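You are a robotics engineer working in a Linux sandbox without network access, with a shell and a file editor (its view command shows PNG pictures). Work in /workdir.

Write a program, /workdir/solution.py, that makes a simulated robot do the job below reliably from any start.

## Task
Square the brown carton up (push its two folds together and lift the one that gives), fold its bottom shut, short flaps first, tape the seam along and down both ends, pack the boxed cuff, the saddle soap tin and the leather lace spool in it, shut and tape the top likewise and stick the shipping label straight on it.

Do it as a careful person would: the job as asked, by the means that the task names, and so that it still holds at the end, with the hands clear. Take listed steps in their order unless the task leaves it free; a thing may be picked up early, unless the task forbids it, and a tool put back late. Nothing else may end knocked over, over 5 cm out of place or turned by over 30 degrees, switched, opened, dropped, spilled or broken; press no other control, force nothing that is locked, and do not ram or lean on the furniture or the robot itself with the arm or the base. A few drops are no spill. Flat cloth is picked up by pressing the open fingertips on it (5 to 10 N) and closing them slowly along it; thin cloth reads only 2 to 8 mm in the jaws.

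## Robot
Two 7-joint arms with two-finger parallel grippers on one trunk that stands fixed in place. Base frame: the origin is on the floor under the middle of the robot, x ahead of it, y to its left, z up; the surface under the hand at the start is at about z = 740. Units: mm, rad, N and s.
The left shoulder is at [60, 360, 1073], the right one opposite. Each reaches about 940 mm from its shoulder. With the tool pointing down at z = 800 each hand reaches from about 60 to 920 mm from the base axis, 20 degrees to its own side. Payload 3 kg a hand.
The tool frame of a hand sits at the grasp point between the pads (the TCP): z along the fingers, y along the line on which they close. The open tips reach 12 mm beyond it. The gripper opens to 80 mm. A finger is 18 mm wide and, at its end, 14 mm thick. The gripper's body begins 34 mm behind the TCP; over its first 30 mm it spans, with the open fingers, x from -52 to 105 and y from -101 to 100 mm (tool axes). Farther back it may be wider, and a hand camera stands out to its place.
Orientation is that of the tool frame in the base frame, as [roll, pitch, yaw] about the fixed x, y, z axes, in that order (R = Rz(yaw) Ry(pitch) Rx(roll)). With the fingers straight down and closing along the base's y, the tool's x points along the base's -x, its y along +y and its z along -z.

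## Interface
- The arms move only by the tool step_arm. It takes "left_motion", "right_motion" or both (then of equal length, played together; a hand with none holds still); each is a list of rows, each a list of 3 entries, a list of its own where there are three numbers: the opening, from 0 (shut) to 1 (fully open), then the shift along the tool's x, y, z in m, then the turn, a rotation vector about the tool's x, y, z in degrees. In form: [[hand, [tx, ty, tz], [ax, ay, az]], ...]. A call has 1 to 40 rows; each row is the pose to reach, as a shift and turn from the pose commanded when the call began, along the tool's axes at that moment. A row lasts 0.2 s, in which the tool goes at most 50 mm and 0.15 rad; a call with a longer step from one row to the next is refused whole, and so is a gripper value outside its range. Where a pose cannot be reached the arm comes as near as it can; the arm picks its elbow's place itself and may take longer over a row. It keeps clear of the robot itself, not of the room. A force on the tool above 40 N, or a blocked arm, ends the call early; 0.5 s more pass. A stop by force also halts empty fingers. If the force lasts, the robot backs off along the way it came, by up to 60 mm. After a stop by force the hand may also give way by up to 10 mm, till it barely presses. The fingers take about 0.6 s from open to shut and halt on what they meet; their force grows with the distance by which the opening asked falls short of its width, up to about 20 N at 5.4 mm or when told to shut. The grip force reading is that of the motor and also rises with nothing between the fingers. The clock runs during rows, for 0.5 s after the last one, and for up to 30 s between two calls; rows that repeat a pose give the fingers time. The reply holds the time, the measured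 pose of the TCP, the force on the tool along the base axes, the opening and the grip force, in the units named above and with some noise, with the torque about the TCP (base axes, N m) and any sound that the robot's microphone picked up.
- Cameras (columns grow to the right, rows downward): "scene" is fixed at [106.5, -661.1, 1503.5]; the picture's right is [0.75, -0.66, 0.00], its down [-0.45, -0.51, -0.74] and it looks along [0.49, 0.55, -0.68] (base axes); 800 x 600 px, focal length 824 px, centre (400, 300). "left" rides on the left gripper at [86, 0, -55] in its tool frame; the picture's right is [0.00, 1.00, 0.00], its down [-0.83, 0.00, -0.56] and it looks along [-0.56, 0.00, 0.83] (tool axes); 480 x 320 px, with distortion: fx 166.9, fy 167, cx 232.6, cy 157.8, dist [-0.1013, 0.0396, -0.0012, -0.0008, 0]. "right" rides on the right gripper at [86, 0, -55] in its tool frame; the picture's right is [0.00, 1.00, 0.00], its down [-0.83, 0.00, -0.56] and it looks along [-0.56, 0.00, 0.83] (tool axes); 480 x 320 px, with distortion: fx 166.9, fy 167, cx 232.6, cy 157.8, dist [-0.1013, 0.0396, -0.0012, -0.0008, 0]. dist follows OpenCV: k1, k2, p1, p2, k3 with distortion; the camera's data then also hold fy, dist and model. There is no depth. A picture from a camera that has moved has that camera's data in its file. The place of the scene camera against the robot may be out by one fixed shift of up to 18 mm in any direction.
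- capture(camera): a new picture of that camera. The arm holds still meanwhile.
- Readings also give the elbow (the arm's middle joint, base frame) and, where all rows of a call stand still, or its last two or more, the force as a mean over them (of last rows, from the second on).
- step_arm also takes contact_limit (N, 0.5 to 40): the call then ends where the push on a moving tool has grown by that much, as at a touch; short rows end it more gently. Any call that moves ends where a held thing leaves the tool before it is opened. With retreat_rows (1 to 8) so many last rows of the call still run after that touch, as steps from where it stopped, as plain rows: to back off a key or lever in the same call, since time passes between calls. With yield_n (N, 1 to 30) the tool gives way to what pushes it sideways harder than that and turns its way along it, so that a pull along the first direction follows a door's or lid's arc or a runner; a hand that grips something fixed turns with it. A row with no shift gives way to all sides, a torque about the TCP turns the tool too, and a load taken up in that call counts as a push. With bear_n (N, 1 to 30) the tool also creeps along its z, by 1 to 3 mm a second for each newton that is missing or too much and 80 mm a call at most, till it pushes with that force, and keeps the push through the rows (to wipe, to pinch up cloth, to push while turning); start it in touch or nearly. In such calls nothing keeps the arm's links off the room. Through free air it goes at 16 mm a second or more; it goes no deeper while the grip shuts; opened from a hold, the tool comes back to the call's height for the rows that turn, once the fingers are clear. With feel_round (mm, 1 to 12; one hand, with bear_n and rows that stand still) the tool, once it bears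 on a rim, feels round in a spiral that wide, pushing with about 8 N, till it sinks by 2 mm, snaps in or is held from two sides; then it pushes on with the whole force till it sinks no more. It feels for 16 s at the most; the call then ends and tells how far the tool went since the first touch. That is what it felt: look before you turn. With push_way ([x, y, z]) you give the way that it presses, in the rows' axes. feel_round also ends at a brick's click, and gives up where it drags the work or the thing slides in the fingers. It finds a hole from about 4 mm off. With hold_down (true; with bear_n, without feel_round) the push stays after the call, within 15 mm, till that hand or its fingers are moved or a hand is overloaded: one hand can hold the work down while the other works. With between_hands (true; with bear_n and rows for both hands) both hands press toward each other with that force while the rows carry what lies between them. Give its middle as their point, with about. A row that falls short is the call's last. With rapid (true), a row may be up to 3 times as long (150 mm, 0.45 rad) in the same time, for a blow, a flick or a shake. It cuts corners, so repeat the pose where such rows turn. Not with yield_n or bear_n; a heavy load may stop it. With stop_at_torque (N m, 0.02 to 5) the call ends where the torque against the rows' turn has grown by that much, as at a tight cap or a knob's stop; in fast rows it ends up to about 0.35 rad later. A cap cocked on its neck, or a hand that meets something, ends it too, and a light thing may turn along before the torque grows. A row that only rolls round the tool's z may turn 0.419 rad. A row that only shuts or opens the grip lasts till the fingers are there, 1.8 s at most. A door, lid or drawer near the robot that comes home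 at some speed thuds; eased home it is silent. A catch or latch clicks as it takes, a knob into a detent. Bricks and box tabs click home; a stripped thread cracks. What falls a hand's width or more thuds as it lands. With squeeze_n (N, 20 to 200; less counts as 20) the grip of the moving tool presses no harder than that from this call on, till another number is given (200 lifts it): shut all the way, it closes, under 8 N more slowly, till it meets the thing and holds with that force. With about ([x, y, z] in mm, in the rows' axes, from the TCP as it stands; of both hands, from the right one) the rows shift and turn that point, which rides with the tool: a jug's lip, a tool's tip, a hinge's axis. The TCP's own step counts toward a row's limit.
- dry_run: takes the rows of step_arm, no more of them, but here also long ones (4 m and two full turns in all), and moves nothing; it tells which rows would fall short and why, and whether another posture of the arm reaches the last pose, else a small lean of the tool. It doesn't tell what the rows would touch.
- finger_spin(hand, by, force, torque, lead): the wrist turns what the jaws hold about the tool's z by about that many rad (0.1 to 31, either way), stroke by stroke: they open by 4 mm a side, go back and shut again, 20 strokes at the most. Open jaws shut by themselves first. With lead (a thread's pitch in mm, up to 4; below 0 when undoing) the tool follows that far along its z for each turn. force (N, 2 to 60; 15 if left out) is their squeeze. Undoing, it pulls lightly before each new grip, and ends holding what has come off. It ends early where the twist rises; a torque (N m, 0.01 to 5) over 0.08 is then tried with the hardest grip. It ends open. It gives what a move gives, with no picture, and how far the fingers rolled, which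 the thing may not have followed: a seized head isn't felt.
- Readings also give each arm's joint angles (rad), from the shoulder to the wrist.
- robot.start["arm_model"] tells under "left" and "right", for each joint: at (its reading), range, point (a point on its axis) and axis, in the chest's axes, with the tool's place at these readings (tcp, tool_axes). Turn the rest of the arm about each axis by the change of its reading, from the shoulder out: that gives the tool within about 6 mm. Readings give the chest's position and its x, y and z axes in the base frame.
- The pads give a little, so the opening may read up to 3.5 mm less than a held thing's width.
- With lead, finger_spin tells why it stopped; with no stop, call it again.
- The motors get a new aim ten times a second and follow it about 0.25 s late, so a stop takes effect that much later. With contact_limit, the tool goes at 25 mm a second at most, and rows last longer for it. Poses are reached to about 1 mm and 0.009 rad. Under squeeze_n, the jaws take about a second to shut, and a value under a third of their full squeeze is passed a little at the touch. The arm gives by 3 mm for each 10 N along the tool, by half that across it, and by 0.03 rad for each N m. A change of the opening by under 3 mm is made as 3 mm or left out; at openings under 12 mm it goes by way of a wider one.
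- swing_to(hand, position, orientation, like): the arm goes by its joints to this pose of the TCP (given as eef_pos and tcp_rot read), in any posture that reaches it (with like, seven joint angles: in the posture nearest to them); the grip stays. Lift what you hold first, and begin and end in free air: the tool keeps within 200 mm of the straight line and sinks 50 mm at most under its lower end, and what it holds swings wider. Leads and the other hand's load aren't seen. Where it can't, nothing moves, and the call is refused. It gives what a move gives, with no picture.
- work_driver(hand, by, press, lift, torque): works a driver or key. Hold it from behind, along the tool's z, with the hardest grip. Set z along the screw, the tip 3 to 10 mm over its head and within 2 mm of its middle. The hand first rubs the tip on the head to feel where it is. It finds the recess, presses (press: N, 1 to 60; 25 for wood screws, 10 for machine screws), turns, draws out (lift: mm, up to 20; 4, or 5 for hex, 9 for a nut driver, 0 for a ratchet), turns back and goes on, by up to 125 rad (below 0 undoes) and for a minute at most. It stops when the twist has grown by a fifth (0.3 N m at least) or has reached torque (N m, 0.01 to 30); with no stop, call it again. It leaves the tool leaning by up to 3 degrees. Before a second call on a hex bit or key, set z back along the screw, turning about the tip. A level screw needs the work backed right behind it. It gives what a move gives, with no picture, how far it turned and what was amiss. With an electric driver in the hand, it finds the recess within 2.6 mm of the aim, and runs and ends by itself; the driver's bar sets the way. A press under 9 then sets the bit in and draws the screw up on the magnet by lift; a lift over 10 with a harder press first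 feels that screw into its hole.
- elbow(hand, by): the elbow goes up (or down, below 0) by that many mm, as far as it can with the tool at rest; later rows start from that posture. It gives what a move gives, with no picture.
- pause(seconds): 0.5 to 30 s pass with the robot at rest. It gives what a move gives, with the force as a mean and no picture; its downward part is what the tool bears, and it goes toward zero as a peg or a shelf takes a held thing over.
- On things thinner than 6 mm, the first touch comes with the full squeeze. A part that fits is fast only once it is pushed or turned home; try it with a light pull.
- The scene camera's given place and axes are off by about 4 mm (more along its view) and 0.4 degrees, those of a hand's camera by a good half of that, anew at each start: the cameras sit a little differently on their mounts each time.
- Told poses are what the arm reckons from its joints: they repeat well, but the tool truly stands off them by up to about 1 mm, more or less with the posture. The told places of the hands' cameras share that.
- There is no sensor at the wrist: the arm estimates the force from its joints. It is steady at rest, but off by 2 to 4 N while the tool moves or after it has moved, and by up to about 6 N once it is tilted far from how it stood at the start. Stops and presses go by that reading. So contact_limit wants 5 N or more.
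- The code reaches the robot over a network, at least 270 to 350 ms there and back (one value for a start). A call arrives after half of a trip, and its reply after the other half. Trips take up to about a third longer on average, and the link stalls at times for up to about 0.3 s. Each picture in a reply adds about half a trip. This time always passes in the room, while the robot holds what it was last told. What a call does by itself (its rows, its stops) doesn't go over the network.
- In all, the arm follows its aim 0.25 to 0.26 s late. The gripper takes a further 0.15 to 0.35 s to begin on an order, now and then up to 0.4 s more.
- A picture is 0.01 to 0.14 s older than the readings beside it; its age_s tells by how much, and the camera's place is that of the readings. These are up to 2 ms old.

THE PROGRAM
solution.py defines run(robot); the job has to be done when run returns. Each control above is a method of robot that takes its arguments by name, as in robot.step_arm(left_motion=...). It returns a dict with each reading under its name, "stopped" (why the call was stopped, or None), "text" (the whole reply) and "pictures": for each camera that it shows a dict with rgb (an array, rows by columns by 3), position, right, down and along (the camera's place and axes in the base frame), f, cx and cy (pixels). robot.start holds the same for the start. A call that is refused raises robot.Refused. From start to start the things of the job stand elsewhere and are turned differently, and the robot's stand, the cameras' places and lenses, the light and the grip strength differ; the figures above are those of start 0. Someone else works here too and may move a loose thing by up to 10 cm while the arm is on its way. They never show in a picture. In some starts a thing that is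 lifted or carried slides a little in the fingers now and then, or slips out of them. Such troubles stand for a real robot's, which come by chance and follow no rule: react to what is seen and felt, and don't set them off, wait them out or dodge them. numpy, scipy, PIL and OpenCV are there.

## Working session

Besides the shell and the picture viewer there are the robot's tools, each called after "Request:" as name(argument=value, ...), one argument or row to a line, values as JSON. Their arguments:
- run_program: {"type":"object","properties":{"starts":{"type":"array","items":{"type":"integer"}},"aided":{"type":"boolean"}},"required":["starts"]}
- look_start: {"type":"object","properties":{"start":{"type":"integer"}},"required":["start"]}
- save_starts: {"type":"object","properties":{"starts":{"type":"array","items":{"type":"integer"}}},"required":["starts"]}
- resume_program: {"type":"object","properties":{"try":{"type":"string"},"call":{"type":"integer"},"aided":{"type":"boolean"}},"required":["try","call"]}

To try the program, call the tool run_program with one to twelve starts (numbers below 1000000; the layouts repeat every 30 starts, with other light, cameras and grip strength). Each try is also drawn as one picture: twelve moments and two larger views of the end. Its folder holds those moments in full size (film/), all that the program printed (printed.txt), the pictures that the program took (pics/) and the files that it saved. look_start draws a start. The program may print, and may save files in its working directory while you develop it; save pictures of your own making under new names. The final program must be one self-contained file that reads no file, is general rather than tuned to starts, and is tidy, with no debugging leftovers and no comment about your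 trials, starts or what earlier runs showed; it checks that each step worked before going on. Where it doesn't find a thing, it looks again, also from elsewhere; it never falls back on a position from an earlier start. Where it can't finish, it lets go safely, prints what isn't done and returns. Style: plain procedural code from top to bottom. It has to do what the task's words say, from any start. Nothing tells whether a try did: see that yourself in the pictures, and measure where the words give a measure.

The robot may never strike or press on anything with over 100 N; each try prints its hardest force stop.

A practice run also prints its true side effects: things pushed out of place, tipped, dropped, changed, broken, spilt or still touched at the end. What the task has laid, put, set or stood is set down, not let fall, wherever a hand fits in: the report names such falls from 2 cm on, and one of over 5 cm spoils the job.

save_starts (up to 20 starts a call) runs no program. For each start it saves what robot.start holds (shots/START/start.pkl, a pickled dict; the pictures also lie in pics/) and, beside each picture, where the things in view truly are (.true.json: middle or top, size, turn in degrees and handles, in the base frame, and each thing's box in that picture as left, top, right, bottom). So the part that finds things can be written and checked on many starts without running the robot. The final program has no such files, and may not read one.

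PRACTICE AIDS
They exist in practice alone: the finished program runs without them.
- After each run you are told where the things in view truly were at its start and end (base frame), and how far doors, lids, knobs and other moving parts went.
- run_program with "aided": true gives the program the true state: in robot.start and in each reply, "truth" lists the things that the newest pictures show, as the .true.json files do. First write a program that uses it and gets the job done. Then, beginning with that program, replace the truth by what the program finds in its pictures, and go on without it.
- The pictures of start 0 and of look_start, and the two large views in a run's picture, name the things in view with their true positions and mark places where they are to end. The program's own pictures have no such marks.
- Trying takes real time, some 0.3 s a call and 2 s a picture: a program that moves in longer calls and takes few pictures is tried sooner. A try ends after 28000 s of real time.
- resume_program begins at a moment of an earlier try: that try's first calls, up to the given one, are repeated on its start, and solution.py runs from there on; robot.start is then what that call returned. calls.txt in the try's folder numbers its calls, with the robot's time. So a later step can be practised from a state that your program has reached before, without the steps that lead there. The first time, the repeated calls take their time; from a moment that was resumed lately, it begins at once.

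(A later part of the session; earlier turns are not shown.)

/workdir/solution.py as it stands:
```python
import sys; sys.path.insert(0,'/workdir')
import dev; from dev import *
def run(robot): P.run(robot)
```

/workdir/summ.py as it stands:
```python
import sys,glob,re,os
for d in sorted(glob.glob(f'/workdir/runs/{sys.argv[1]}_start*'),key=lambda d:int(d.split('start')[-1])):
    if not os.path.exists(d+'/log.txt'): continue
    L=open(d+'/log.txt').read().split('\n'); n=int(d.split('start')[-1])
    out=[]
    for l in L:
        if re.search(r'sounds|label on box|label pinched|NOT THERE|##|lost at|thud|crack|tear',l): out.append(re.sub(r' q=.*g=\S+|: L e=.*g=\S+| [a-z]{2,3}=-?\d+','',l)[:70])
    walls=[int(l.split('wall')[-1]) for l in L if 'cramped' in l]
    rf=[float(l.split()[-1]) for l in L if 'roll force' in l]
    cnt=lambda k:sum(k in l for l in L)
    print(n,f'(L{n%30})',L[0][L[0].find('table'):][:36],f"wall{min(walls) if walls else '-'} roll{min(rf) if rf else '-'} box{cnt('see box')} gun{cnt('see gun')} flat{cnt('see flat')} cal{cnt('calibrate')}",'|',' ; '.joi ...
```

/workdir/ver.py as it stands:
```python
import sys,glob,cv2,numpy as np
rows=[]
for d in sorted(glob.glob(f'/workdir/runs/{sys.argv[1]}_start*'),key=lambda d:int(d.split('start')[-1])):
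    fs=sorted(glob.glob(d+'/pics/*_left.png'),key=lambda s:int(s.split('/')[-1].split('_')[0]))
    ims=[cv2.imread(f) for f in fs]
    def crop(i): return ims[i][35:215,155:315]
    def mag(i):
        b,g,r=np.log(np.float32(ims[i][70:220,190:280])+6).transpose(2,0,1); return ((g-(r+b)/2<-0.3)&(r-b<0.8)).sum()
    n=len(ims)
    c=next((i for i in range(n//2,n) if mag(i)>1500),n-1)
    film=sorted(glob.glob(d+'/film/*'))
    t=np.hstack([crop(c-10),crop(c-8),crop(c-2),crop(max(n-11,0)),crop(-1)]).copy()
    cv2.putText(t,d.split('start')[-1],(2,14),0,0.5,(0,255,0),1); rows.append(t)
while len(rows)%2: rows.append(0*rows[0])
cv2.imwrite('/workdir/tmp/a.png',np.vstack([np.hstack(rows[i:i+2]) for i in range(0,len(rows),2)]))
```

```bash
cd /workdir; cp final.py solution.py; python ver.py 129; python summ.py 129 | sed -E 's/table.*wall/wall/; s/\[[0-9]+\] sounds missing set\(\) bare 0 ; //g; s/\[[0-9]+\] label pinched[^;]*; //' | cut -c1-210; grep -h -E "awkward|elbow out" runs/129_*/log.txt | head -5
```

```text
466 (L16) wall365 roll8.2 box23 gun10 flat4 cal2 | [1400] label on box [  4. -33.] -0.5 0.83
467 (L17) wall- roll8.6 box23 gun10 flat4 cal2 | [903] see saddle soap tin [529. 536.] 0.0 err [2.3 0.7] NOT THERE ; [1442] label on box [  4. -37.] -1.1 0.85
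468 (L18) wall454 roll8.9 box23 gun13 flat4 cal2 | [1459] label on box [  0. -37.] -0.4 0.91
469 (L19) wall278 roll9.1 box25 gun13 flat4 cal2 | [136] see boxed cuff [345. 261.] 3.5 err [-3.7 -0.2] -0.5 NOT THERE ; [1501] label on box [  6. -37.] -0.1 0.86
470 (L20) wall- roll8.9 box23 gun10 flat4 cal2 | [1380] label on box [  1. -34.] -0.7 0.88
471 (L21) wall422 roll9.5 box23 gun11 flat5 cal2 | [1468] label on box [  4. -35.] -0.8 0.84
472 (L22) wall386 roll10.4 box23 gun10 flat4 cal2 | [1426] label on box [  2. -34.] 0.2 0.81
473 (L23) wall395 roll8.6 box23 gun12 flat4 cal2 | [40] see flat [449.  56.] -85.7 err [ 0.7 -7.5] -0.7 ##  ; [156] see leather lace spool [632. 110.] 0.0 err [ 1.5 -7.5] ## NOT TH ; [188] see flat [449.  56.] 
474 (L24) wall363 roll7.2 box23 gun11 flat4 cal2 | [1421] label on box [ -2. -36.] -1.1 0.77
475 (L25) wall255 roll7.2 box23 gun13 flat4 cal2 | [1463] label on box [  5. -34.] -0.0 0.82
476 (L26) wall410 roll10.0 box23 gun10 flat4 cal2 | [1380] label on box [  5. -38.] -0.8 0.88
477 (L27) wall273 roll9.0 box23 gun12 flat4 cal2 | [1414] label on box [  2. -38.] -1.3 0.88
```

View /workdir/tmp/a.png

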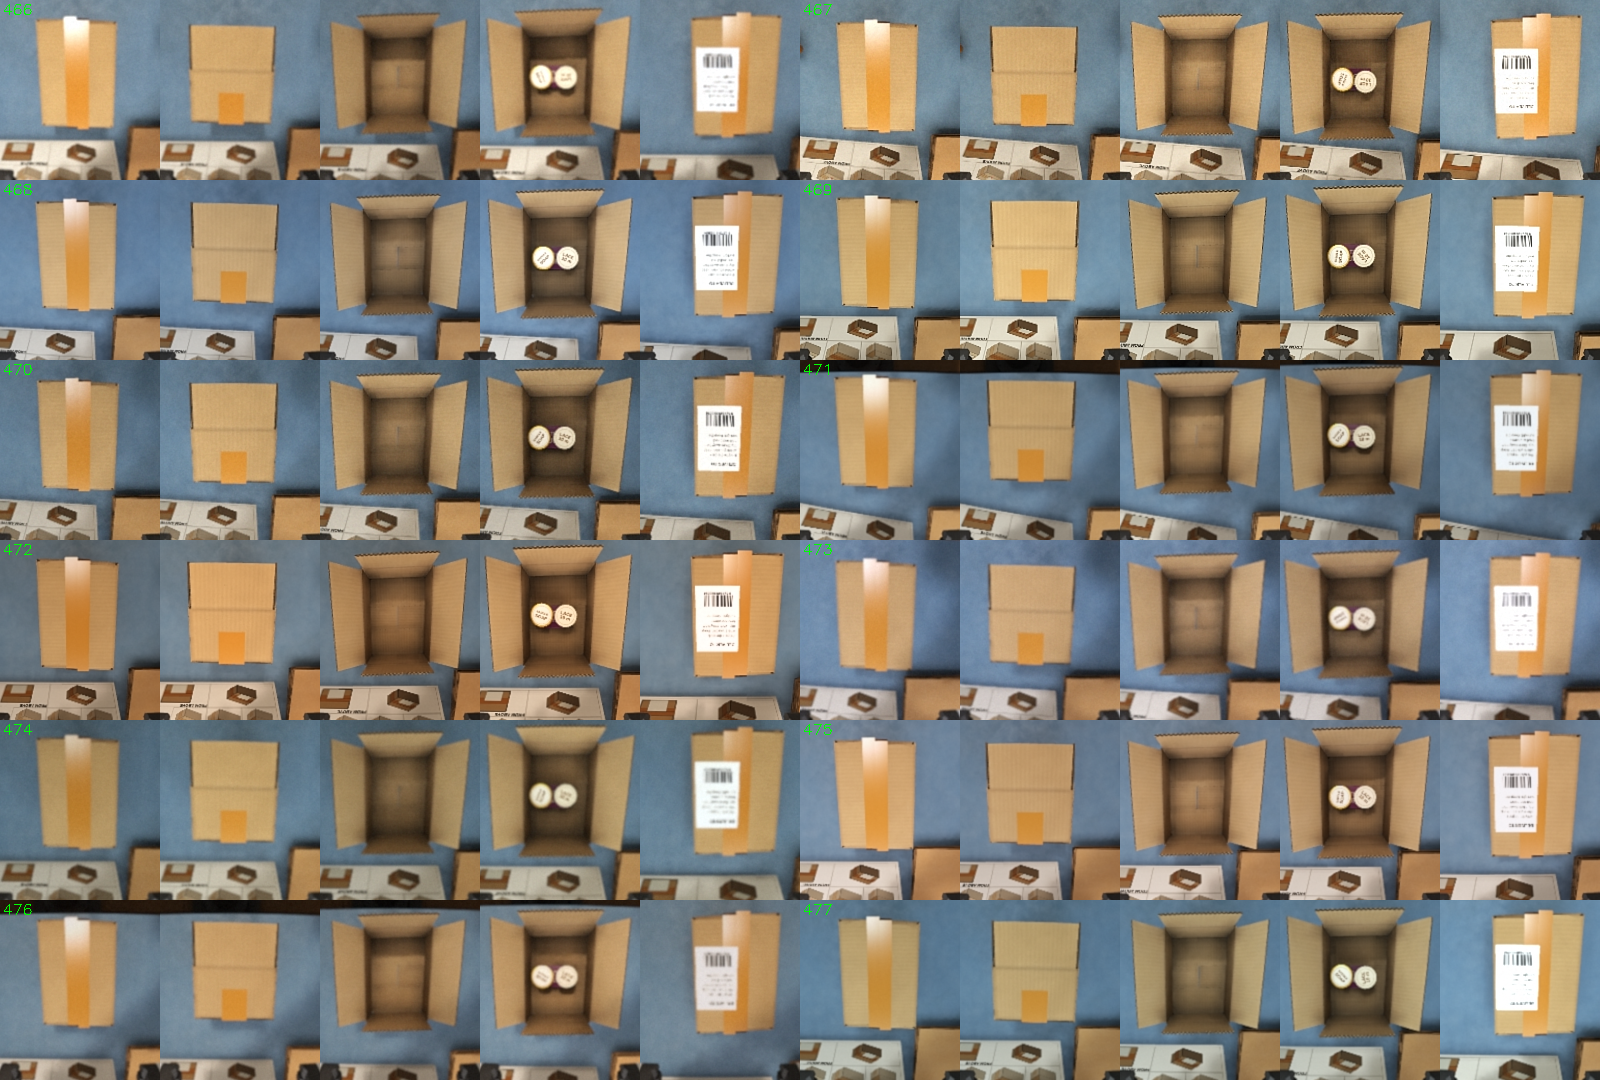

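```bash
cd /workdir && cmp solution.py tmp/final_128.py && echo SAME && wc -l solution.py && python -m py_compile solution.py && echo COMPILES && grep -nE "open\(|pickle|truth|imwrite|\.save\(|imread|np\.load" solution.py | head; grep -niE "start [0-9]|run [0-9]|trial|debug|TODO" solution.py | head
```

```text
SAME
1690 solution.py
COMPILES
```

Request:
run_program(
  starts=[508,509,510,511,512,513,514,515,516,517,518,519],
)

```text
start 508: the program ran to its end; ended at 1461 s after 638 calls; force stops 0; side effects: none; picture: runs/130_start508/film.png
truly, at the start (base frame, mm): brown carton middle [450.0, 45.0, 742.0], turned -90.0 degrees; boxed cuff middle [475.0, 363.0, 758.0], turned -153.0 degrees; brown carton inside top [405.0, 45.0, 818.0], turned -90.0 degrees; saddle soap tin middle [659.0, 119.0, 753.0], turned 36.0 degrees; leather lace spool middle [358.0, 241.0, 758.0], turned -103.0 degrees; shipping label middle [560.0, -415.0, 815.0], turned -90.0 degrees; brown carton back top flap middle [539.0, -105.0, 751.0], turned to 0.0 degrees (shut 90.0, open 0.0); carton leaflet middle [819.0, -65.0, 873.0], turned -90.0 degrees; label feeder middle [586.0, -415.0, 777.0], turned -90.0 degrees; brown carton back wall middle [450.0, -105.0, 751.0], turned to 178.0 degrees (shut 90.0, open 0.0); brown carton left top flap middle [535.0, 75.0, 748.0], turned to 0.0 degrees (shut 90.0, open 0.0); brown carton left wall middle [450.0, 75.0, 748.0], turned to 2.0 degrees (shut 90.0, open 0.0); brown carton front top flap middle [539.0, 45.0, 742.0], turned to 0.0 degrees (shut 90.0, open 0.0); brown carton left bottom flap middle [365.0, 75.0, 748.0], turned to 0.0 degrees (shut 90.0, open 0.0); brown carton back bottom flap middle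 [361.0, -105.0, 751.0], turned to 0.0 degrees (shut 90.0, open 0.0); brown carton front bottom flap middle [361.0, 45.0, 742.0], turned to 0.0 degrees (shut 90.0, open 0.0)
truly, at the end (base frame, mm): brown carton middle [500.0, -4.0, 792.0], turned -180.0 degrees; shipping label middle [499.0, 37.0, 845.0], turned -90.0 degrees; red tape gun middle [391.0, -431.0, 769.0], turned 89.0 degrees; label feeder middle [586.0, -415.0, 777.0], turned -90.0 degrees; brown carton back top flap middle [493.0, 111.0, 843.0], turned to 90.2 degrees (shut 90.0, open 0.0); brown carton back wall middle [493.0, 149.0, 792.0], turned to 92.5 degrees (shut 90.0, open 0.0); brown carton right top flap middle [428.0, 73.0, 838.0], turned to 92.3 degrees (shut 90.0, open 0.0); brown carton right wall middle [390.0, 72.0, 792.0], turned to 87.5 degrees (shut 90.0, open 0.0); brown carton left top flap middle [565.0, 71.0, 839.0], turned to 90.0 degrees (shut 90.0, open 0.0); brown carton front top flap middle [500.0, 34.0, 843.0], turned to 90.3 degrees (shut 90.0, open 0.0)
truly, parts that move: brown carton back top flap turns from 90 (shut) to 0 (open) degrees: 0 at the start, -66.5 to 90.3 on the way, 90.2 at the end; brown carton back wall turns from 90 (shut) to 0 (open) degrees: 178 at the start, 45 to 178 on the way, 92.5 at the end; brown carton left top flap turns from 90 (shut) to 0 (open) degrees: 0 at the start, -1.5 to 147.9 on the way, 90 at the end; brown carton left wall turns from 90 (shut) to 0 (open) degrees: 2 at the start, 2 to 135 on the way, 87.5 at the end; brown carton front top flap turns from 90 (shut) to 0 (open) degrees: 0 at the start, -66.5 to 90.4 on the way, 90.3 at the end; brown carton left bottom flap turns from 90 (shut) to 0 (open) degrees: 0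 at the start, 0 to 152.1 on the way, 89.7 at the end; brown carton back bottom flap turns from 90 (shut) to 0 (open) degrees: 0 at the start, -0.3 to 90.4 on the way, 90 at the end; brown carton front bottom flap turns from 90 (shut) to 0 (open) degrees: 0 at the start, 0 to 90.4 on the way, 90 at the end
The carton is packed, taped and labelled.

start 509: the program ran to its end; ended at 1481 s after 660 calls; force stops 0; side effects: none; picture: runs/130_start509/film.png
truly, at the start (base frame, mm): boxed cuff middle [348.0, 400.0, 758.0], turned 110.0 degrees; brown carton inside top [436.0, 99.0, 818.0], turned -113.0 degrees; saddle soap tin middle [421.0, 268.0, 753.0], turned -172.0 degrees; leather lace spool middle [505.0, 453.0, 758.0], turned 137.0 degrees; shipping label middle [515.0, -401.0, 815.0], turned -86.0 degrees; brown carton back top flap middle [500.0, -92.0, 751.0], turned to 0.0 degrees (shut 90.0, open 0.0); carton leaflet middle [759.0, -17.0, 873.0], turned -84.0 degrees; brown carton back wall middle [418.0, -57.0, 751.0], turned to 178.0 degrees (shut 90.0, open 0.0); brown carton front top flap middle [559.0, 46.0, 742.0], turned to 0.0 degrees (shut 90.0, open 0.0); brown carton left top flap middle [567.0, 75.0, 748.0], turned to 0.0 degrees (shut 90.0, open 0.0); brown carton left wall middle [489.0, 109.0, 748.0], turned to 2.0 degrees (shut 90.0, open 0.0); label feeder middle [541.0, -399.0, 777.0], turned -86.0 degrees; brown carton back bottom flap middle [336.0, -22.0, 751.0], turned to 0.0 degrees (shut 90.0, open 0.0); red tape gun middle [370.0, -334.0, 769.0], turned 84.0 degrees; brown carton front bottom flap middle [395.0, 116.0, 742.0], turned to 0.0 degrees (shut 90.0, open 0.0); brown carton left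 bottom flap middle [411.0, 142.0, 748.0], turned to 0.0 degrees (shut 90.0, open 0.0)
truly, at the end (base frame, mm): brown carton middle [453.0, -8.0, 792.0], turned 180.0 degrees; shipping label middle [453.0, 35.0, 845.0], turned -90.0 degrees; red tape gun middle [376.0, -333.0, 769.0], turned 84.0 degrees; label feeder middle [541.0, -399.0, 777.0], turned -86.0 degrees; brown carton back top flap middle [447.0, 108.0, 843.0], turned to 90.2 degrees (shut 90.0, open 0.0); brown carton back wall middle [447.0, 146.0, 792.0], turned to 92.5 degrees (shut 90.0, open 0.0); brown carton right top flap middle [382.0, 71.0, 837.0], turned to 93.4 degrees (shut 90.0, open 0.0); brown carton left top flap middle [519.0, 68.0, 839.0], turned to 90.4 degrees (shut 90.0, open 0.0); brown carton front top flap middle [453.0, 31.0, 843.0], turned to 90.3 degrees (shut 90.0, open 0.0); brown carton right wall middle [343.0, 70.0, 792.0], turned to 87.5 degrees (shut 90.0, open 0.0)
truly, parts that move: brown carton back top flap turns from 90 (shut) to 0 (open) degrees: 0 at the start, -66.9 to 90.4 on the way, 90.2 at the end; brown carton back wall turns from 90 (shut) to 0 (open) degrees: 178 at the start, 45 to 178 on the way, 92.5 at the end; brown carton front top flap turns from 90 (shut) to 0 (open) degrees: 0 at the start, -67.3 to 90.4 on the way, 90.3 at the end; brown carton left top flap turns from 90 (shut) to 0 (open) degrees: 0 at the start, -1.5 to 149 on the way, 90.4 at the end; brown carton left wall turns from 90 (shut) to 0 (open) degrees: 2 at the start, 2 to 135 on the way, 87.5 at the end; brown carton back bottom flap turns from 90 (shut) to 0 (open) degrees: 0 at the start, -0.2 to 90.4 on the way, 90 at the end; brown carton front bottom flap turns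 from 90 (shut) to 0 (open) degrees: 0 at the start, 0 to 90.4 on the way, 90 at the end; brown carton left bottom flap turns from 90 (shut) to 0 (open) degrees: 0 at the start, 0 to 153.7 on the way, 90.2 at the end
The carton is packed, taped and labelled.

start 510: the program ran to its end; ended at 1492 s after 633 calls; force stops 1, the hardest at 40 N; side effects: none; picture: runs/130_start510/film.png
truly, at the start (base frame, mm): brown carton middle [567.0, 35.0, 742.0], turned -95.0 degrees; boxed cuff middle [450.0, 259.0, 758.0], turned 8.0 degrees; brown carton inside top [523.0, 39.0, 818.0], turned -95.0 degrees; saddle soap tin middle [625.0, 366.0, 753.0], turned -76.0 degrees; leather lace spool middle [577.0, 274.0, 758.0], turned -180.0 degrees; shipping label middle [578.0, -450.0, 815.0], turned -109.0 degrees; brown carton back wall middle [553.0, -114.0, 751.0], turned to 178.0 degrees (shut 90.0, open 0.0); brown carton back bottom flap middle [465.0, -106.0, 751.0], turned to 0.0 degrees (shut 90.0, open 0.0); brown carton back top flap middle [642.0, -122.0, 751.0], turned to 0.0 degrees (shut 90.0, open 0.0); red tape gun middle [433.0, -389.0, 769.0], turned 92.0 degrees; label feeder middle [603.0, -458.0, 777.0], turned -109.0 degrees; brown carton front bottom flap middle [479.0, 43.0, 742.0], turned to 0.0 degrees (shut 90.0, open 0.0); brown carton front top flap middle [656.0, 27.0, 742.0], turned to 0.0 degrees (shut 90.0, open 0.0); brown carton left wall middle [570.0, 65.0, 748.0], turned to 2.0 degrees (shut 90.0, open 0.0); carton leaflet middle [846.0, -62.0, 873.0], turned -95.0 degrees; brown carton left bottom flap middle [485.0, 73.0, 748.0], turned to 0.0 degrees (shut 90.0, open 0.0)
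truly, at the end (base frame, mm): brown carton middle [494.0, -5.0, 792.0], turned 180.0 degrees; shipping label middle [487.0, 38.0, 845.0], turned -90.0 degrees; red tape gun middle [430.0, -386.0, 769.0], turned 92.0 degrees; brown carton back top flap middle [488.0, 110.0, 843.0], turned to 90.1 degrees (shut 90.0, open 0.0); label feeder middle [603.0, -458.0, 777.0], turned -109.0 degrees; brown carton back wall middle [488.0, 148.0, 792.0], turned to 92.5 degrees (shut 90.0, open 0.0); brown carton right top flap middle [422.0, 73.0, 839.0], turned to 91.0 degrees (shut 90.0, open 0.0); brown carton right wall middle [384.0, 72.0, 792.0], turned to 87.5 degrees (shut 90.0, open 0.0); brown carton left top flap middle [559.0, 70.0, 838.0], turned to 91.7 degrees (shut 90.0, open 0.0); brown carton front top flap middle [494.0, 33.0, 843.0], turned to 90.3 degrees (shut 90.0, open 0.0)
truly, parts that move: brown carton back wall turns from 90 (shut) to 0 (open) degrees: 178 at the start, 45 to 178 on the way, 92.5 at the end; brown carton back bottom flap turns from 90 (shut) to 0 (open) degrees: 0 at the start, -0.3 to 90.4 on the way, 90 at the end; brown carton back top flap turns from 90 (shut) to 0 (open) degrees: 0 at the start, -67.1 to 90.4 on the way, 90.1 at the end; brown carton front bottom flap turns from 90 (shut) to 0 (open) degrees: 0 at the start, 0 to 90.4 on the way, 90 at the end; brown carton front top flap turns from 90 (shut) to 0 (open) degrees: 0 at the start, -67.3 to 90.4 on the way, 90.3 at the end; brown carton left wall turns from 90 (shut) to 0 (open) degrees: 2 at the start, 2 to 135 on the way, 87.5 at the end; brown carton left bottom flap turns from 90 (shut) to 0 (open) degrees: 0 at the start, 0 to 151.6 on the way, 89.7 at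 the end; brown carton left top flap turns from 90 (shut) to 0 (open) degrees: 0 at the start, -1.5 to 151.2 on the way, 91.7 at the end
The carton is packed, taped and labelled.

start 511: the program ran to its end; ended at 1444 s after 614 calls; force stops 0; side effects: none; picture: runs/130_start511/film.png
truly, at the start (base frame, mm): brown carton middle [464.0, 122.0, 742.0], turned -116.0 degrees; boxed cuff middle [368.0, 339.0, 758.0], turned 144.0 degrees; brown carton inside top [423.0, 141.0, 818.0], turned -116.0 degrees; saddle soap tin middle [610.0, 279.0, 753.0], turned -47.0 degrees; leather lace spool middle [496.0, 427.0, 758.0], turned 37.0 degrees; shipping label middle [515.0, -341.0, 815.0], turned -81.0 degrees; brown carton back top flap middle [479.0, -52.0, 751.0], turned to 0.0 degrees (shut 90.0, open 0.0); brown carton front top flap middle [544.0, 83.0, 742.0], turned to 0.0 degrees (shut 90.0, open 0.0); brown carton left top flap middle [553.0, 112.0, 748.0], turned to 0.0 degrees (shut 90.0, open 0.0); brown carton back wall middle [399.0, -14.0, 751.0], turned to 178.0 degrees (shut 90.0, open 0.0); brown carton left wall middle [476.0, 149.0, 748.0], turned to 2.0 degrees (shut 90.0, open 0.0); brown carton left bottom flap middle [400.0, 185.0, 748.0], turned to 0.0 degrees (shut 90.0, open 0.0); carton leaflet middle [835.0, 0.0, 873.0], turned -87.0 degrees; brown carton front bottom flap middle [383.0, 160.0, 742.0], turned to 0.0 degrees (shut 90.0, open 0.0); brown carton back bottom flap middle [319.0, 25.0, 751.0], turned to 0.0 degrees (shut 90.0, open 0.0); label feeder middle [541.0, -337.0, 777.0], turned -81.0 degrees
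truly, at the end (base frame, mm): brown carton middle [495.0, 34.0, 792.0], turned 179.0 degrees; shipping label middle [494.0, 75.0, 845.0], turned -91.0 degrees; red tape gun middle [378.0, -327.0, 769.0], turned 92.0 degrees; label feeder middle [540.0, -337.0, 777.0], turned -81.0 degrees; brown carton back top flap middle [490.0, 149.0, 843.0], turned to 90.2 degrees (shut 90.0, open 0.0); brown carton back wall middle [490.0, 187.0, 792.0], turned to 92.5 degrees (shut 90.0, open 0.0); brown carton right top flap middle [423.0, 113.0, 837.0], turned to 93.9 degrees (shut 90.0, open 0.0); brown carton right wall middle [385.0, 112.0, 792.0], turned to 87.5 degrees (shut 90.0, open 0.0); brown carton left top flap middle [561.0, 108.0, 839.0], turned to 90.0 degrees (shut 90.0, open 0.0); brown carton front top flap middle [495.0, 72.0, 843.0], turned to 90.3 degrees (shut 90.0, open 0.0)
truly, parts that move: brown carton back top flap turns from 90 (shut) to 0 (open) degrees: 0 at the start, -67.2 to 90.4 on the way, 90.2 at the end; brown carton front top flap turns from 90 (shut) to 0 (open) degrees: 0 at the start, -66.1 to 90.4 on the way, 90.3 at the end; brown carton left top flap turns from 90 (shut) to 0 (open) degrees: 0 at the start, -1.3 to 147.7 on the way, 90 at the end; brown carton back wall turns from 90 (shut) to 0 (open) degrees: 178 at the start, 45 to 178 on the way, 92.5 at the end; brown carton left wall turns from 90 (shut) to 0 (open) degrees: 2 at the start, 2 to 135 on the way, 87.5 at the end; brown carton left bottom flap turns from 90 (shut) to 0 (open) degrees: 0 at the start, 0 to 152.6 on the way, 89.7 at the end; brown carton front bottom flap turns from 90 (shut) to 0 (open) degrees: 0 at the start, 0 to 90.4 on the way, 90 at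 the end; brown carton back bottom flap turns from 90 (shut) to 0 (open) degrees: 0 at the start, -0.2 to 90.3 on the way, 90 at the end
The carton is packed, taped and labelled.

start 512: the program ran to its end; ended at 1464 s after 646 calls; force stops 0; side effects: none; picture: runs/130_start512/film.png
truly, at the start (base frame, mm): brown carton middle [400.0, 95.0, 742.0], turned -90.0 degrees; boxed cuff middle [301.0, 322.0, 758.0], turned -55.0 degrees; brown carton inside top [355.0, 95.0, 818.0], turned -90.0 degrees; saddle soap tin middle [420.0, 424.0, 753.0], turned -19.0 degrees; leather lace spool middle [418.0, 336.0, 758.0], turned -49.0 degrees; shipping label middle [510.0, -365.0, 815.0], turned -90.0 degrees; brown carton back top flap middle [489.0, -55.0, 751.0], turned to 0.0 degrees (shut 90.0, open 0.0); brown carton back wall middle [400.0, -55.0, 751.0], turned to 178.0 degrees (shut 90.0, open 0.0); brown carton front top flap middle [489.0, 95.0, 742.0], turned to 0.0 degrees (shut 90.0, open 0.0); brown carton back bottom flap middle [311.0, -55.0, 751.0], turned to 0.0 degrees (shut 90.0, open 0.0); brown carton left top flap middle [485.0, 125.0, 748.0], turned to 0.0 degrees (shut 90.0, open 0.0); brown carton left wall middle [400.0, 125.0, 748.0], turned to 2.0 degrees (shut 90.0, open 0.0); carton leaflet middle [769.0, -15.0, 873.0], turned -90.0 degrees; brown carton front bottom flap middle [311.0, 95.0, 742.0], turned to 0.0 degrees (shut 90.0, open 0.0); brown carton left bottom flap middle [315.0, 125.0, 748.0], turned to 0.0 degrees (shut 90.0, open 0.0); label feeder middle [536.0, -365.0, 777.0], turned -90.0 degrees
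truly, at the end (base frame, mm): brown carton middle [473.0, -4.0, 792.0], turned 180.0 degrees; shipping label middle [472.0, 39.0, 845.0], turned -90.0 degrees; red tape gun middle [344.0, -377.0, 769.0], turned 89.0 degrees; label feeder middle [536.0, -365.0, 777.0], turned -90.0 degrees; brown carton back top flap middle [467.0, 111.0, 843.0], turned to 90.2 degrees (shut 90.0, open 0.0); brown carton back wall middle [467.0, 149.0, 792.0], turned to 92.5 degrees (shut 90.0, open 0.0); brown carton right top flap middle [402.0, 74.0, 837.0], turned to 93.7 degrees (shut 90.0, open 0.0); brown carton left top flap middle [539.0, 71.0, 839.0], turned to 90.2 degrees (shut 90.0, open 0.0); brown carton right wall middle [363.0, 72.0, 792.0], turned to 87.5 degrees (shut 90.0, open 0.0); brown carton front top flap middle [473.0, 34.0, 843.0], turned to 90.3 degrees (shut 90.0, open 0.0)
truly, parts that move: brown carton back top flap turns from 90 (shut) to 0 (open) degrees: 0 at the start, -67.6 to 90.4 on the way, 90.2 at the end; brown carton back wall turns from 90 (shut) to 0 (open) degrees: 178 at the start, 45 to 178 on the way, 92.5 at the end; brown carton front top flap turns from 90 (shut) to 0 (open) degrees: 0 at the start, -66.4 to 90.4 on the way, 90.3 at the end; brown carton back bottom flap turns from 90 (shut) to 0 (open) degrees: 0 at the start, -0.1 to 90.4 on the way, 90 at the end; brown carton left top flap turns from 90 (shut) to 0 (open) degrees: 0 at the start, -0.2 to 148.6 on the way, 90.2 at the end; brown carton left wall turns from 90 (shut) to 0 (open) degrees: 2 at the start, 2 to 135 on the way, 87.5 at the end; brown carton front bottom flap turns from 90 (shut) to 0 (open) degrees: 0 at the start, 0 to 90.4 on the way, 90 at the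 end; brown carton left bottom flap turns from 90 (shut) to 0 (open) degrees: 0 at the start, 0 to 152.8 on the way, 89.7 at the end
The carton is packed, taped and labelled.

start 513: the program ran to its end; ended at 1486 s after 668 calls; force stops 0; side effects: none; picture: runs/130_start513/film.png
truly, at the start (base frame, mm): brown carton middle [501.0, 174.0, 742.0], turned -88.0 degrees; boxed cuff middle [368.0, 520.0, 758.0], turned -25.0 degrees; brown carton inside top [456.0, 173.0, 818.0], turned -88.0 degrees; saddle soap tin middle [376.0, 388.0, 753.0], turned 1.0 degrees; leather lace spool middle [565.0, 373.0, 758.0], turned -115.0 degrees; shipping label middle [572.0, -289.0, 815.0], turned -110.0 degrees; brown carton back wall middle [505.0, 24.0, 751.0], turned to 178.0 degrees (shut 90.0, open 0.0); brown carton back bottom flap middle [416.0, 22.0, 751.0], turned to 0.0 degrees (shut 90.0, open 0.0); brown carton back top flap middle [593.0, 27.0, 751.0], turned to 0.0 degrees (shut 90.0, open 0.0); brown carton left bottom flap middle [415.0, 202.0, 748.0], turned to 0.0 degrees (shut 90.0, open 0.0); brown carton front bottom flap middle [412.0, 172.0, 742.0], turned to 0.0 degrees (shut 90.0, open 0.0); brown carton left wall middle [500.0, 204.0, 748.0], turned to 2.0 degrees (shut 90.0, open 0.0); brown carton front top flap middle [589.0, 177.0, 742.0], turned to 0.0 degrees (shut 90.0, open 0.0); brown carton left top flap middle [585.0, 207.0, 748.0], turned to 0.0 degrees (shut 90.0, open 0.0); carton leaflet middle [794.0, 74.0, 873.0], turned -90.0 degrees
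truly, at the end (base frame, mm): brown carton middle [493.0, 89.0, 792.0], turned 178.0 degrees; shipping label middle [491.0, 134.0, 845.0], turned -90.0 degrees; brown carton back top flap middle [490.0, 205.0, 843.0], turned to 90.2 degrees (shut 90.0, open 0.0); brown carton right top flap middle [423.0, 169.0, 838.0], turned to 92.3 degrees (shut 90.0, open 0.0); red tape gun middle [377.0, -315.0, 769.0], turned 96.0 degrees; brown carton back wall middle [491.0, 243.0, 792.0], turned to 92.5 degrees (shut 90.0, open 0.0); brown carton front top flap middle [494.0, 127.0, 843.0], turned to 90.3 degrees (shut 90.0, open 0.0); brown carton right wall middle [385.0, 169.0, 792.0], turned to 87.5 degrees (shut 90.0, open 0.0); brown carton left top flap middle [560.0, 163.0, 839.0], turned to 90.0 degrees (shut 90.0, open 0.0); label feeder middle [597.0, -298.0, 777.0], turned -110.0 degrees; brown carton left wall middle [599.0, 163.0, 792.0], turned to 87.5 degrees (shut 90.0, open 0.0)
truly, parts that move: brown carton back wall turns from 90 (shut) to 0 (open) degrees: 178 at the start, 45 to 178 on the way, 92.5 at the end; brown carton back bottom flap turns from 90 (shut) to 0 (open) degrees: 0 at the start, 0 to 90.4 on the way, 90 at the end; brown carton back top flap turns from 90 (shut) to 0 (open) degrees: 0 at the start, -67.8 to 90.4 on the way, 90.2 at the end; brown carton left bottom flap turns from 90 (shut) to 0 (open) degrees: 0 at the start, 0 to 152.6 on the way, 89.7 at the end; brown carton front bottom flap turns from 90 (shut) to 0 (open) degrees: 0 at the start, 0 to 90.4 on the way, 90 at the end; brown carton left wall turns from 90 (shut) to 0 (open) degrees: 2 at the start, 2 to 135 on the way, 87.5 at the end; brown carton front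 top flap turns from 90 (shut) to 0 (open) degrees: 0 at the start, -66.4 to 90.4 on the way, 90.3 at the end; brown carton left top flap turns from 90 (shut) to 0 (open) degrees: 0 at the start, 0 to 147.2 on the way, 90 at the end
The carton is packed, taped and labelled.

start 514: the program ran to its end; ended at 1445 s after 636 calls; force stops 0; side effects: none; picture: runs/130_start514/film.png
truly, at the start (base frame, mm): boxed cuff middle [320.0, 281.0, 758.0], turned -142.0 degrees; brown carton inside top [410.0, 80.0, 818.0], turned -108.0 degrees; saddle soap tin middle [496.0, 387.0, 753.0], turned -130.0 degrees; leather lace spool middle [520.0, 282.0, 758.0], turned -138.0 degrees; shipping label middle [513.0, -381.0, 815.0], turned -102.0 degrees; brown carton back top flap middle [492.0, -103.0, 751.0], turned to 0.0 degrees (shut 90.0, open 0.0); brown carton back wall middle [407.0, -76.0, 751.0], turned to 178.0 degrees (shut 90.0, open 0.0); brown carton front top flap middle [538.0, 40.0, 742.0], turned to 0.0 degrees (shut 90.0, open 0.0); brown carton left top flap middle [543.0, 70.0, 748.0], turned to 0.0 degrees (shut 90.0, open 0.0); brown carton back bottom flap middle [323.0, -49.0, 751.0], turned to 0.0 degrees (shut 90.0, open 0.0); brown carton left wall middle [462.0, 95.0, 748.0], turned to 2.0 degrees (shut 90.0, open 0.0); carton leaflet middle [739.0, -21.0, 873.0], turned -103.0 degrees; brown carton front bottom flap middle [368.0, 94.0, 742.0], turned to 0.0 degrees (shut 90.0, open 0.0); brown carton left bottom flap middle [381.0, 121.0, 748.0], turned to 0.0 degrees (shut 90.0, open 0.0); red tape gun middle [333.0, -366.0, 769.0], turned 74.0 degrees; label feeder middle [538.0, -386.0, 777.0], turned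 -102.0 degrees
truly, at the end (base frame, mm): brown carton middle [463.0, -5.0, 792.0], turned -180.0 degrees; shipping label middle [462.0, 39.0, 845.0], turned -89.0 degrees; red tape gun middle [334.0, -360.0, 769.0], turned 74.0 degrees; label feeder middle [538.0, -386.0, 777.0], turned -102.0 degrees; brown carton back top flap middle [457.0, 110.0, 843.0], turned to 90.2 degrees (shut 90.0, open 0.0); brown carton back wall middle [457.0, 148.0, 792.0], turned to 92.5 degrees (shut 90.0, open 0.0); brown carton right top flap middle [391.0, 73.0, 838.0], turned to 91.5 degrees (shut 90.0, open 0.0); brown carton left top flap middle [529.0, 70.0, 839.0], turned to 90.4 degrees (shut 90.0, open 0.0); brown carton front top flap middle [463.0, 33.0, 843.0], turned to 90.3 degrees (shut 90.0, open 0.0); brown carton right wall middle [353.0, 72.0, 792.0], turned to 87.5 degrees (shut 90.0, open 0.0)
truly, parts that move: brown carton back top flap turns from 90 (shut) to 0 (open) degrees: 0 at the start, -66.6 to 90.4 on the way, 90.2 at the end; brown carton back wall turns from 90 (shut) to 0 (open) degrees: 178 at the start, 45 to 178 on the way, 92.5 at the end; brown carton front top flap turns from 90 (shut) to 0 (open) degrees: 0 at the start, -66.2 to 90.4 on the way, 90.3 at the end; brown carton left top flap turns from 90 (shut) to 0 (open) degrees: 0 at the start, 0 to 149.2 on the way, 90.4 at the end; brown carton back bottom flap turns from 90 (shut) to 0 (open) degrees: 0 at the start, -0.1 to 90.4 on the way, 90 at the end; brown carton left wall turns from 90 (shut) to 0 (open) degrees: 2 at the start, 2 to 135 on the way, 87.5 at the end; brown carton front bottom flap turns from 90 (shut) to 0 (open) degrees: 0 at the start, 0 to 90.4 on the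 way, 90 at the end; brown carton left bottom flap turns from 90 (shut) to 0 (open) degrees: 0 at the start, 0 to 153 on the way, 89.8 at the end
The carton is packed, taped and labelled.

start 515: the program ran to its end; ended at 1434 s after 643 calls; force stops 0; side effects: none; picture: runs/130_start515/film.png
truly, at the start (base frame, mm): brown carton middle [450.0, 69.0, 742.0], turned 23.0 degrees; boxed cuff middle [395.0, 384.0, 758.0], turned -131.0 degrees; brown carton inside top [467.0, 28.0, 818.0], turned 23.0 degrees; saddle soap tin middle [579.0, 485.0, 753.0], turned -127.0 degrees; leather lace spool middle [552.0, 375.0, 758.0], turned -158.0 degrees; shipping label middle [643.0, -320.0, 815.0], turned -124.0 degrees; brown carton left bottom flap middle [456.0, -21.0, 748.0], turned to 0.0 degrees (shut 90.0, open 0.0); brown carton front bottom flap middle [485.0, -13.0, 742.0], turned to 0.0 degrees (shut 90.0, open 0.0); brown carton left wall middle [422.0, 57.0, 748.0], turned to 2.0 degrees (shut 90.0, open 0.0); brown carton back bottom flap middle [623.0, 47.0, 751.0], turned to 0.0 degrees (shut 90.0, open 0.0); brown carton back top flap middle [552.0, 210.0, 751.0], turned to 0.0 degrees (shut 90.0, open 0.0); brown carton back wall middle [587.0, 128.0, 751.0], turned to 178.0 degrees (shut 90.0, open 0.0); brown carton left top flap middle [388.0, 135.0, 748.0], turned to 0.0 degrees (shut 90.0, open 0.0); brown carton front top flap middle [415.0, 150.0, 742.0], turned to 0.0 degrees (shut 90.0, open 0.0); red tape gun middle [466.0, -352.0, 769.0], turned 83.0 degrees; card bundle middle [840.0, 475.0, 761.0], turned -90.0 degrees
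truly, at the end (base frame, mm): brown carton middle [497.0, 44.0, 792.0], turned 180.0 degrees; shipping label middle [494.0, 87.0, 845.0], turned -91.0 degrees; red tape gun middle [464.0, -352.0, 769.0], turned 79.0 degrees; brown carton back top flap middle [491.0, 160.0, 843.0], turned to 90.2 degrees (shut 90.0, open 0.0); brown carton right top flap middle [425.0, 123.0, 837.0], turned to 92.7 degrees (shut 90.0, open 0.0); brown carton back wall middle [492.0, 198.0, 792.0], turned to 92.5 degrees (shut 90.0, open 0.0); brown carton right wall middle [387.0, 122.0, 792.0], turned to 87.5 degrees (shut 90.0, open 0.0); brown carton left top flap middle [563.0, 119.0, 839.0], turned to 90.6 degrees (shut 90.0, open 0.0); brown carton front top flap middle [497.0, 82.0, 843.0], turned to 90.3 degrees (shut 90.0, open 0.0); label feeder middle [664.0, -334.0, 777.0], turned -124.0 degrees
truly, parts that move: brown carton left bottom flap turns from 90 (shut) to 0 (open) degrees: 0 at the start, 0 to 151.7 on the way, 89.7 at the end; brown carton front bottom flap turns from 90 (shut) to 0 (open) degrees: 0 at the start, 0 to 90.4 on the way, 90 at the end; brown carton left wall turns from 90 (shut) to 0 (open) degrees: 2 at the start, 2 to 135 on the way, 87.5 at the end; brown carton back bottom flap turns from 90 (shut) to 0 (open) degrees: 0 at the start, -0.2 to 90.4 on the way, 90 at the end; brown carton back top flap turns from 90 (shut) to 0 (open) degrees: 0 at the start, -66.7 to 90.4 on the way, 90.2 at the end; brown carton back wall turns from 90 (shut) to 0 (open) degrees: 178 at the start, 45 to 178 on the way, 92.5 at the end; brown carton left top flap turns from 90 (shut) to 0 (open) degrees: 0 at the start, -1.5 to 149.6 on the way, 90.6 at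 the end; brown carton front top flap turns from 90 (shut) to 0 (open) degrees: 0 at the start, -66 to 90.4 on the way, 90.3 at the end
The carton is packed, taped and labelled.

start 516: the program ran to its end; ended at 1497 s after 648 calls; force stops 0; side effects: none; picture: runs/130_start516/film.png
truly, at the start (base frame, mm): brown carton middle [400.0, -5.0, 742.0], turned -90.0 degrees; boxed cuff middle [530.0, 195.0, 758.0], turned -54.0 degrees; brown carton inside top [355.0, -5.0, 818.0], turned -90.0 degrees; saddle soap tin middle [503.0, 327.0, 753.0], turned 15.0 degrees; leather lace spool middle [398.0, 284.0, 758.0], turned -162.0 degrees; shipping label middle [510.0, -465.0, 815.0], turned -90.0 degrees; carton leaflet middle [769.0, -115.0, 873.0], turned -90.0 degrees; brown carton back top flap middle [489.0, -155.0, 751.0], turned to 0.0 degrees (shut 90.0, open 0.0); card bundle middle [740.0, 325.0, 761.0], turned -90.0 degrees; brown carton front top flap middle [489.0, -5.0, 742.0], turned to 0.0 degrees (shut 90.0, open 0.0); brown carton back wall middle [400.0, -155.0, 751.0], turned to 178.0 degrees (shut 90.0, open 0.0); brown carton left top flap middle [485.0, 25.0, 748.0], turned to 0.0 degrees (shut 90.0, open 0.0); brown carton left wall middle [400.0, 25.0, 748.0], turned to 2.0 degrees (shut 90.0, open 0.0); brown carton back bottom flap middle [311.0, -155.0, 751.0], turned to 0.0 degrees (shut 90.0, open 0.0); brown carton front bottom flap middle [311.0, -5.0, 742.0], turned to 0.0 degrees (shut 90.0, open 0.0); brown carton left bottom flap middle [315.0, 25.0, 748.0], turned to 0.0 degrees (shut 90.0, open 0.0)
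truly, at the end (base frame, mm): brown carton middle [472.0, -5.0, 792.0], turned 179.0 degrees; shipping label middle [471.0, 39.0, 845.0], turned -91.0 degrees; red tape gun middle [339.0, -484.0, 769.0], turned 88.0 degrees; label feeder middle [536.0, -465.0, 777.0], turned -90.0 degrees; brown carton back top flap middle [467.0, 111.0, 843.0], turned to 90.2 degrees (shut 90.0, open 0.0); brown carton back wall middle [468.0, 149.0, 792.0], turned to 92.5 degrees (shut 90.0, open 0.0); brown carton right top flap middle [401.0, 74.0, 836.0], turned to 94.3 degrees (shut 90.0, open 0.0); brown carton left top flap middle [539.0, 70.0, 839.0], turned to 90.0 degrees (shut 90.0, open 0.0); brown carton right wall middle [363.0, 73.0, 792.0], turned to 87.5 degrees (shut 90.0, open 0.0); brown carton front top flap middle [473.0, 33.0, 843.0], turned to 90.3 degrees (shut 90.0, open 0.0)
truly, parts that move: brown carton back top flap turns from 90 (shut) to 0 (open) degrees: 0 at the start, -68.3 to 90.4 on the way, 90.2 at the end; brown carton front top flap turns from 90 (shut) to 0 (open) degrees: 0 at the start, -66.9 to 90.4 on the way, 90.3 at the end; brown carton back wall turns from 90 (shut) to 0 (open) degrees: 178 at the start, 45 to 178 on the way, 92.5 at the end; brown carton left top flap turns from 90 (shut) to 0 (open) degrees: 0 at the start, 0 to 144.6 on the way, 90 at the end; brown carton left wall turns from 90 (shut) to 0 (open) degrees: 2 at the start, 2 to 135 on the way, 87.5 at the end; brown carton back bottom flap turns from 90 (shut) to 0 (open) degrees: 0 at the start, -0.2 to 90.4 on the way, 90 at the end; brown carton front bottom flap turns from 90 (shut) to 0 (open) degrees: 0 at the start, 0 to 90.4 on the way, 90 at the end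; brown carton left bottom flap turns from 90 (shut) to 0 (open) degrees: 0 at the start, 0 to 152.5 on the way, 89.7 at the end
The carton is packed, taped and labelled.

start 517: the program ran to its end; ended at 1431 s after 615 calls; force stops 0; side effects: none; picture: runs/130_start517/film.png
truly, at the start (base frame, mm): brown carton middle [450.0, 145.0, 742.0], turned -90.0 degrees; boxed cuff middle [310.0, 336.0, 758.0], turned -47.0 degrees; brown carton inside top [405.0, 145.0, 818.0], turned -90.0 degrees; saddle soap tin middle [585.0, 331.0, 753.0], turned -147.0 degrees; leather lace spool middle [318.0, 441.0, 758.0], turned -18.0 degrees; shipping label middle [560.0, -315.0, 815.0], turned -90.0 degrees; carton leaflet middle [819.0, 35.0, 873.0], turned -90.0 degrees; brown carton back top flap middle [539.0, -5.0, 751.0], turned to 0.0 degrees (shut 90.0, open 0.0); brown carton back wall middle [450.0, -5.0, 751.0], turned to 178.0 degrees (shut 90.0, open 0.0); brown carton front top flap middle [539.0, 145.0, 742.0], turned to 0.0 degrees (shut 90.0, open 0.0); brown carton left top flap middle [535.0, 175.0, 748.0], turned to 0.0 degrees (shut 90.0, open 0.0); brown carton back bottom flap middle [361.0, -5.0, 751.0], turned to 0.0 degrees (shut 90.0, open 0.0); label feeder middle [586.0, -315.0, 777.0], turned -90.0 degrees; brown carton left wall middle [450.0, 175.0, 748.0], turned to 2.0 degrees (shut 90.0, open 0.0); brown carton left bottom flap middle [365.0, 175.0, 748.0], turned to 0.0 degrees (shut 90.0, open 0.0); brown carton front bottom flap middle [361.0, 145.0, 742.0], turned to 0.0 degrees (shut 90.0, open 0.0)
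truly, at the end (base frame, mm): brown carton middle [498.0, 40.0, 792.0], turned -179.0 degrees; shipping label middle [496.0, 82.0, 845.0], turned -89.0 degrees; red tape gun middle [393.0, -330.0, 769.0], turned 90.0 degrees; brown carton back top flap middle [489.0, 155.0, 843.0], turned to 90.2 degrees (shut 90.0, open 0.0); brown carton back wall middle [489.0, 193.0, 792.0], turned to 92.5 degrees (shut 90.0, open 0.0); brown carton right top flap middle [425.0, 116.0, 837.0], turned to 93.1 degrees (shut 90.0, open 0.0); label feeder middle [586.0, -315.0, 777.0], turned -90.0 degrees; brown carton left top flap middle [562.0, 116.0, 839.0], turned to 90.0 degrees (shut 90.0, open 0.0); brown carton right wall middle [387.0, 114.0, 792.0], turned to 87.5 degrees (shut 90.0, open 0.0); brown carton front top flap middle [497.0, 78.0, 843.0], turned to 90.3 degrees (shut 90.0, open 0.0)
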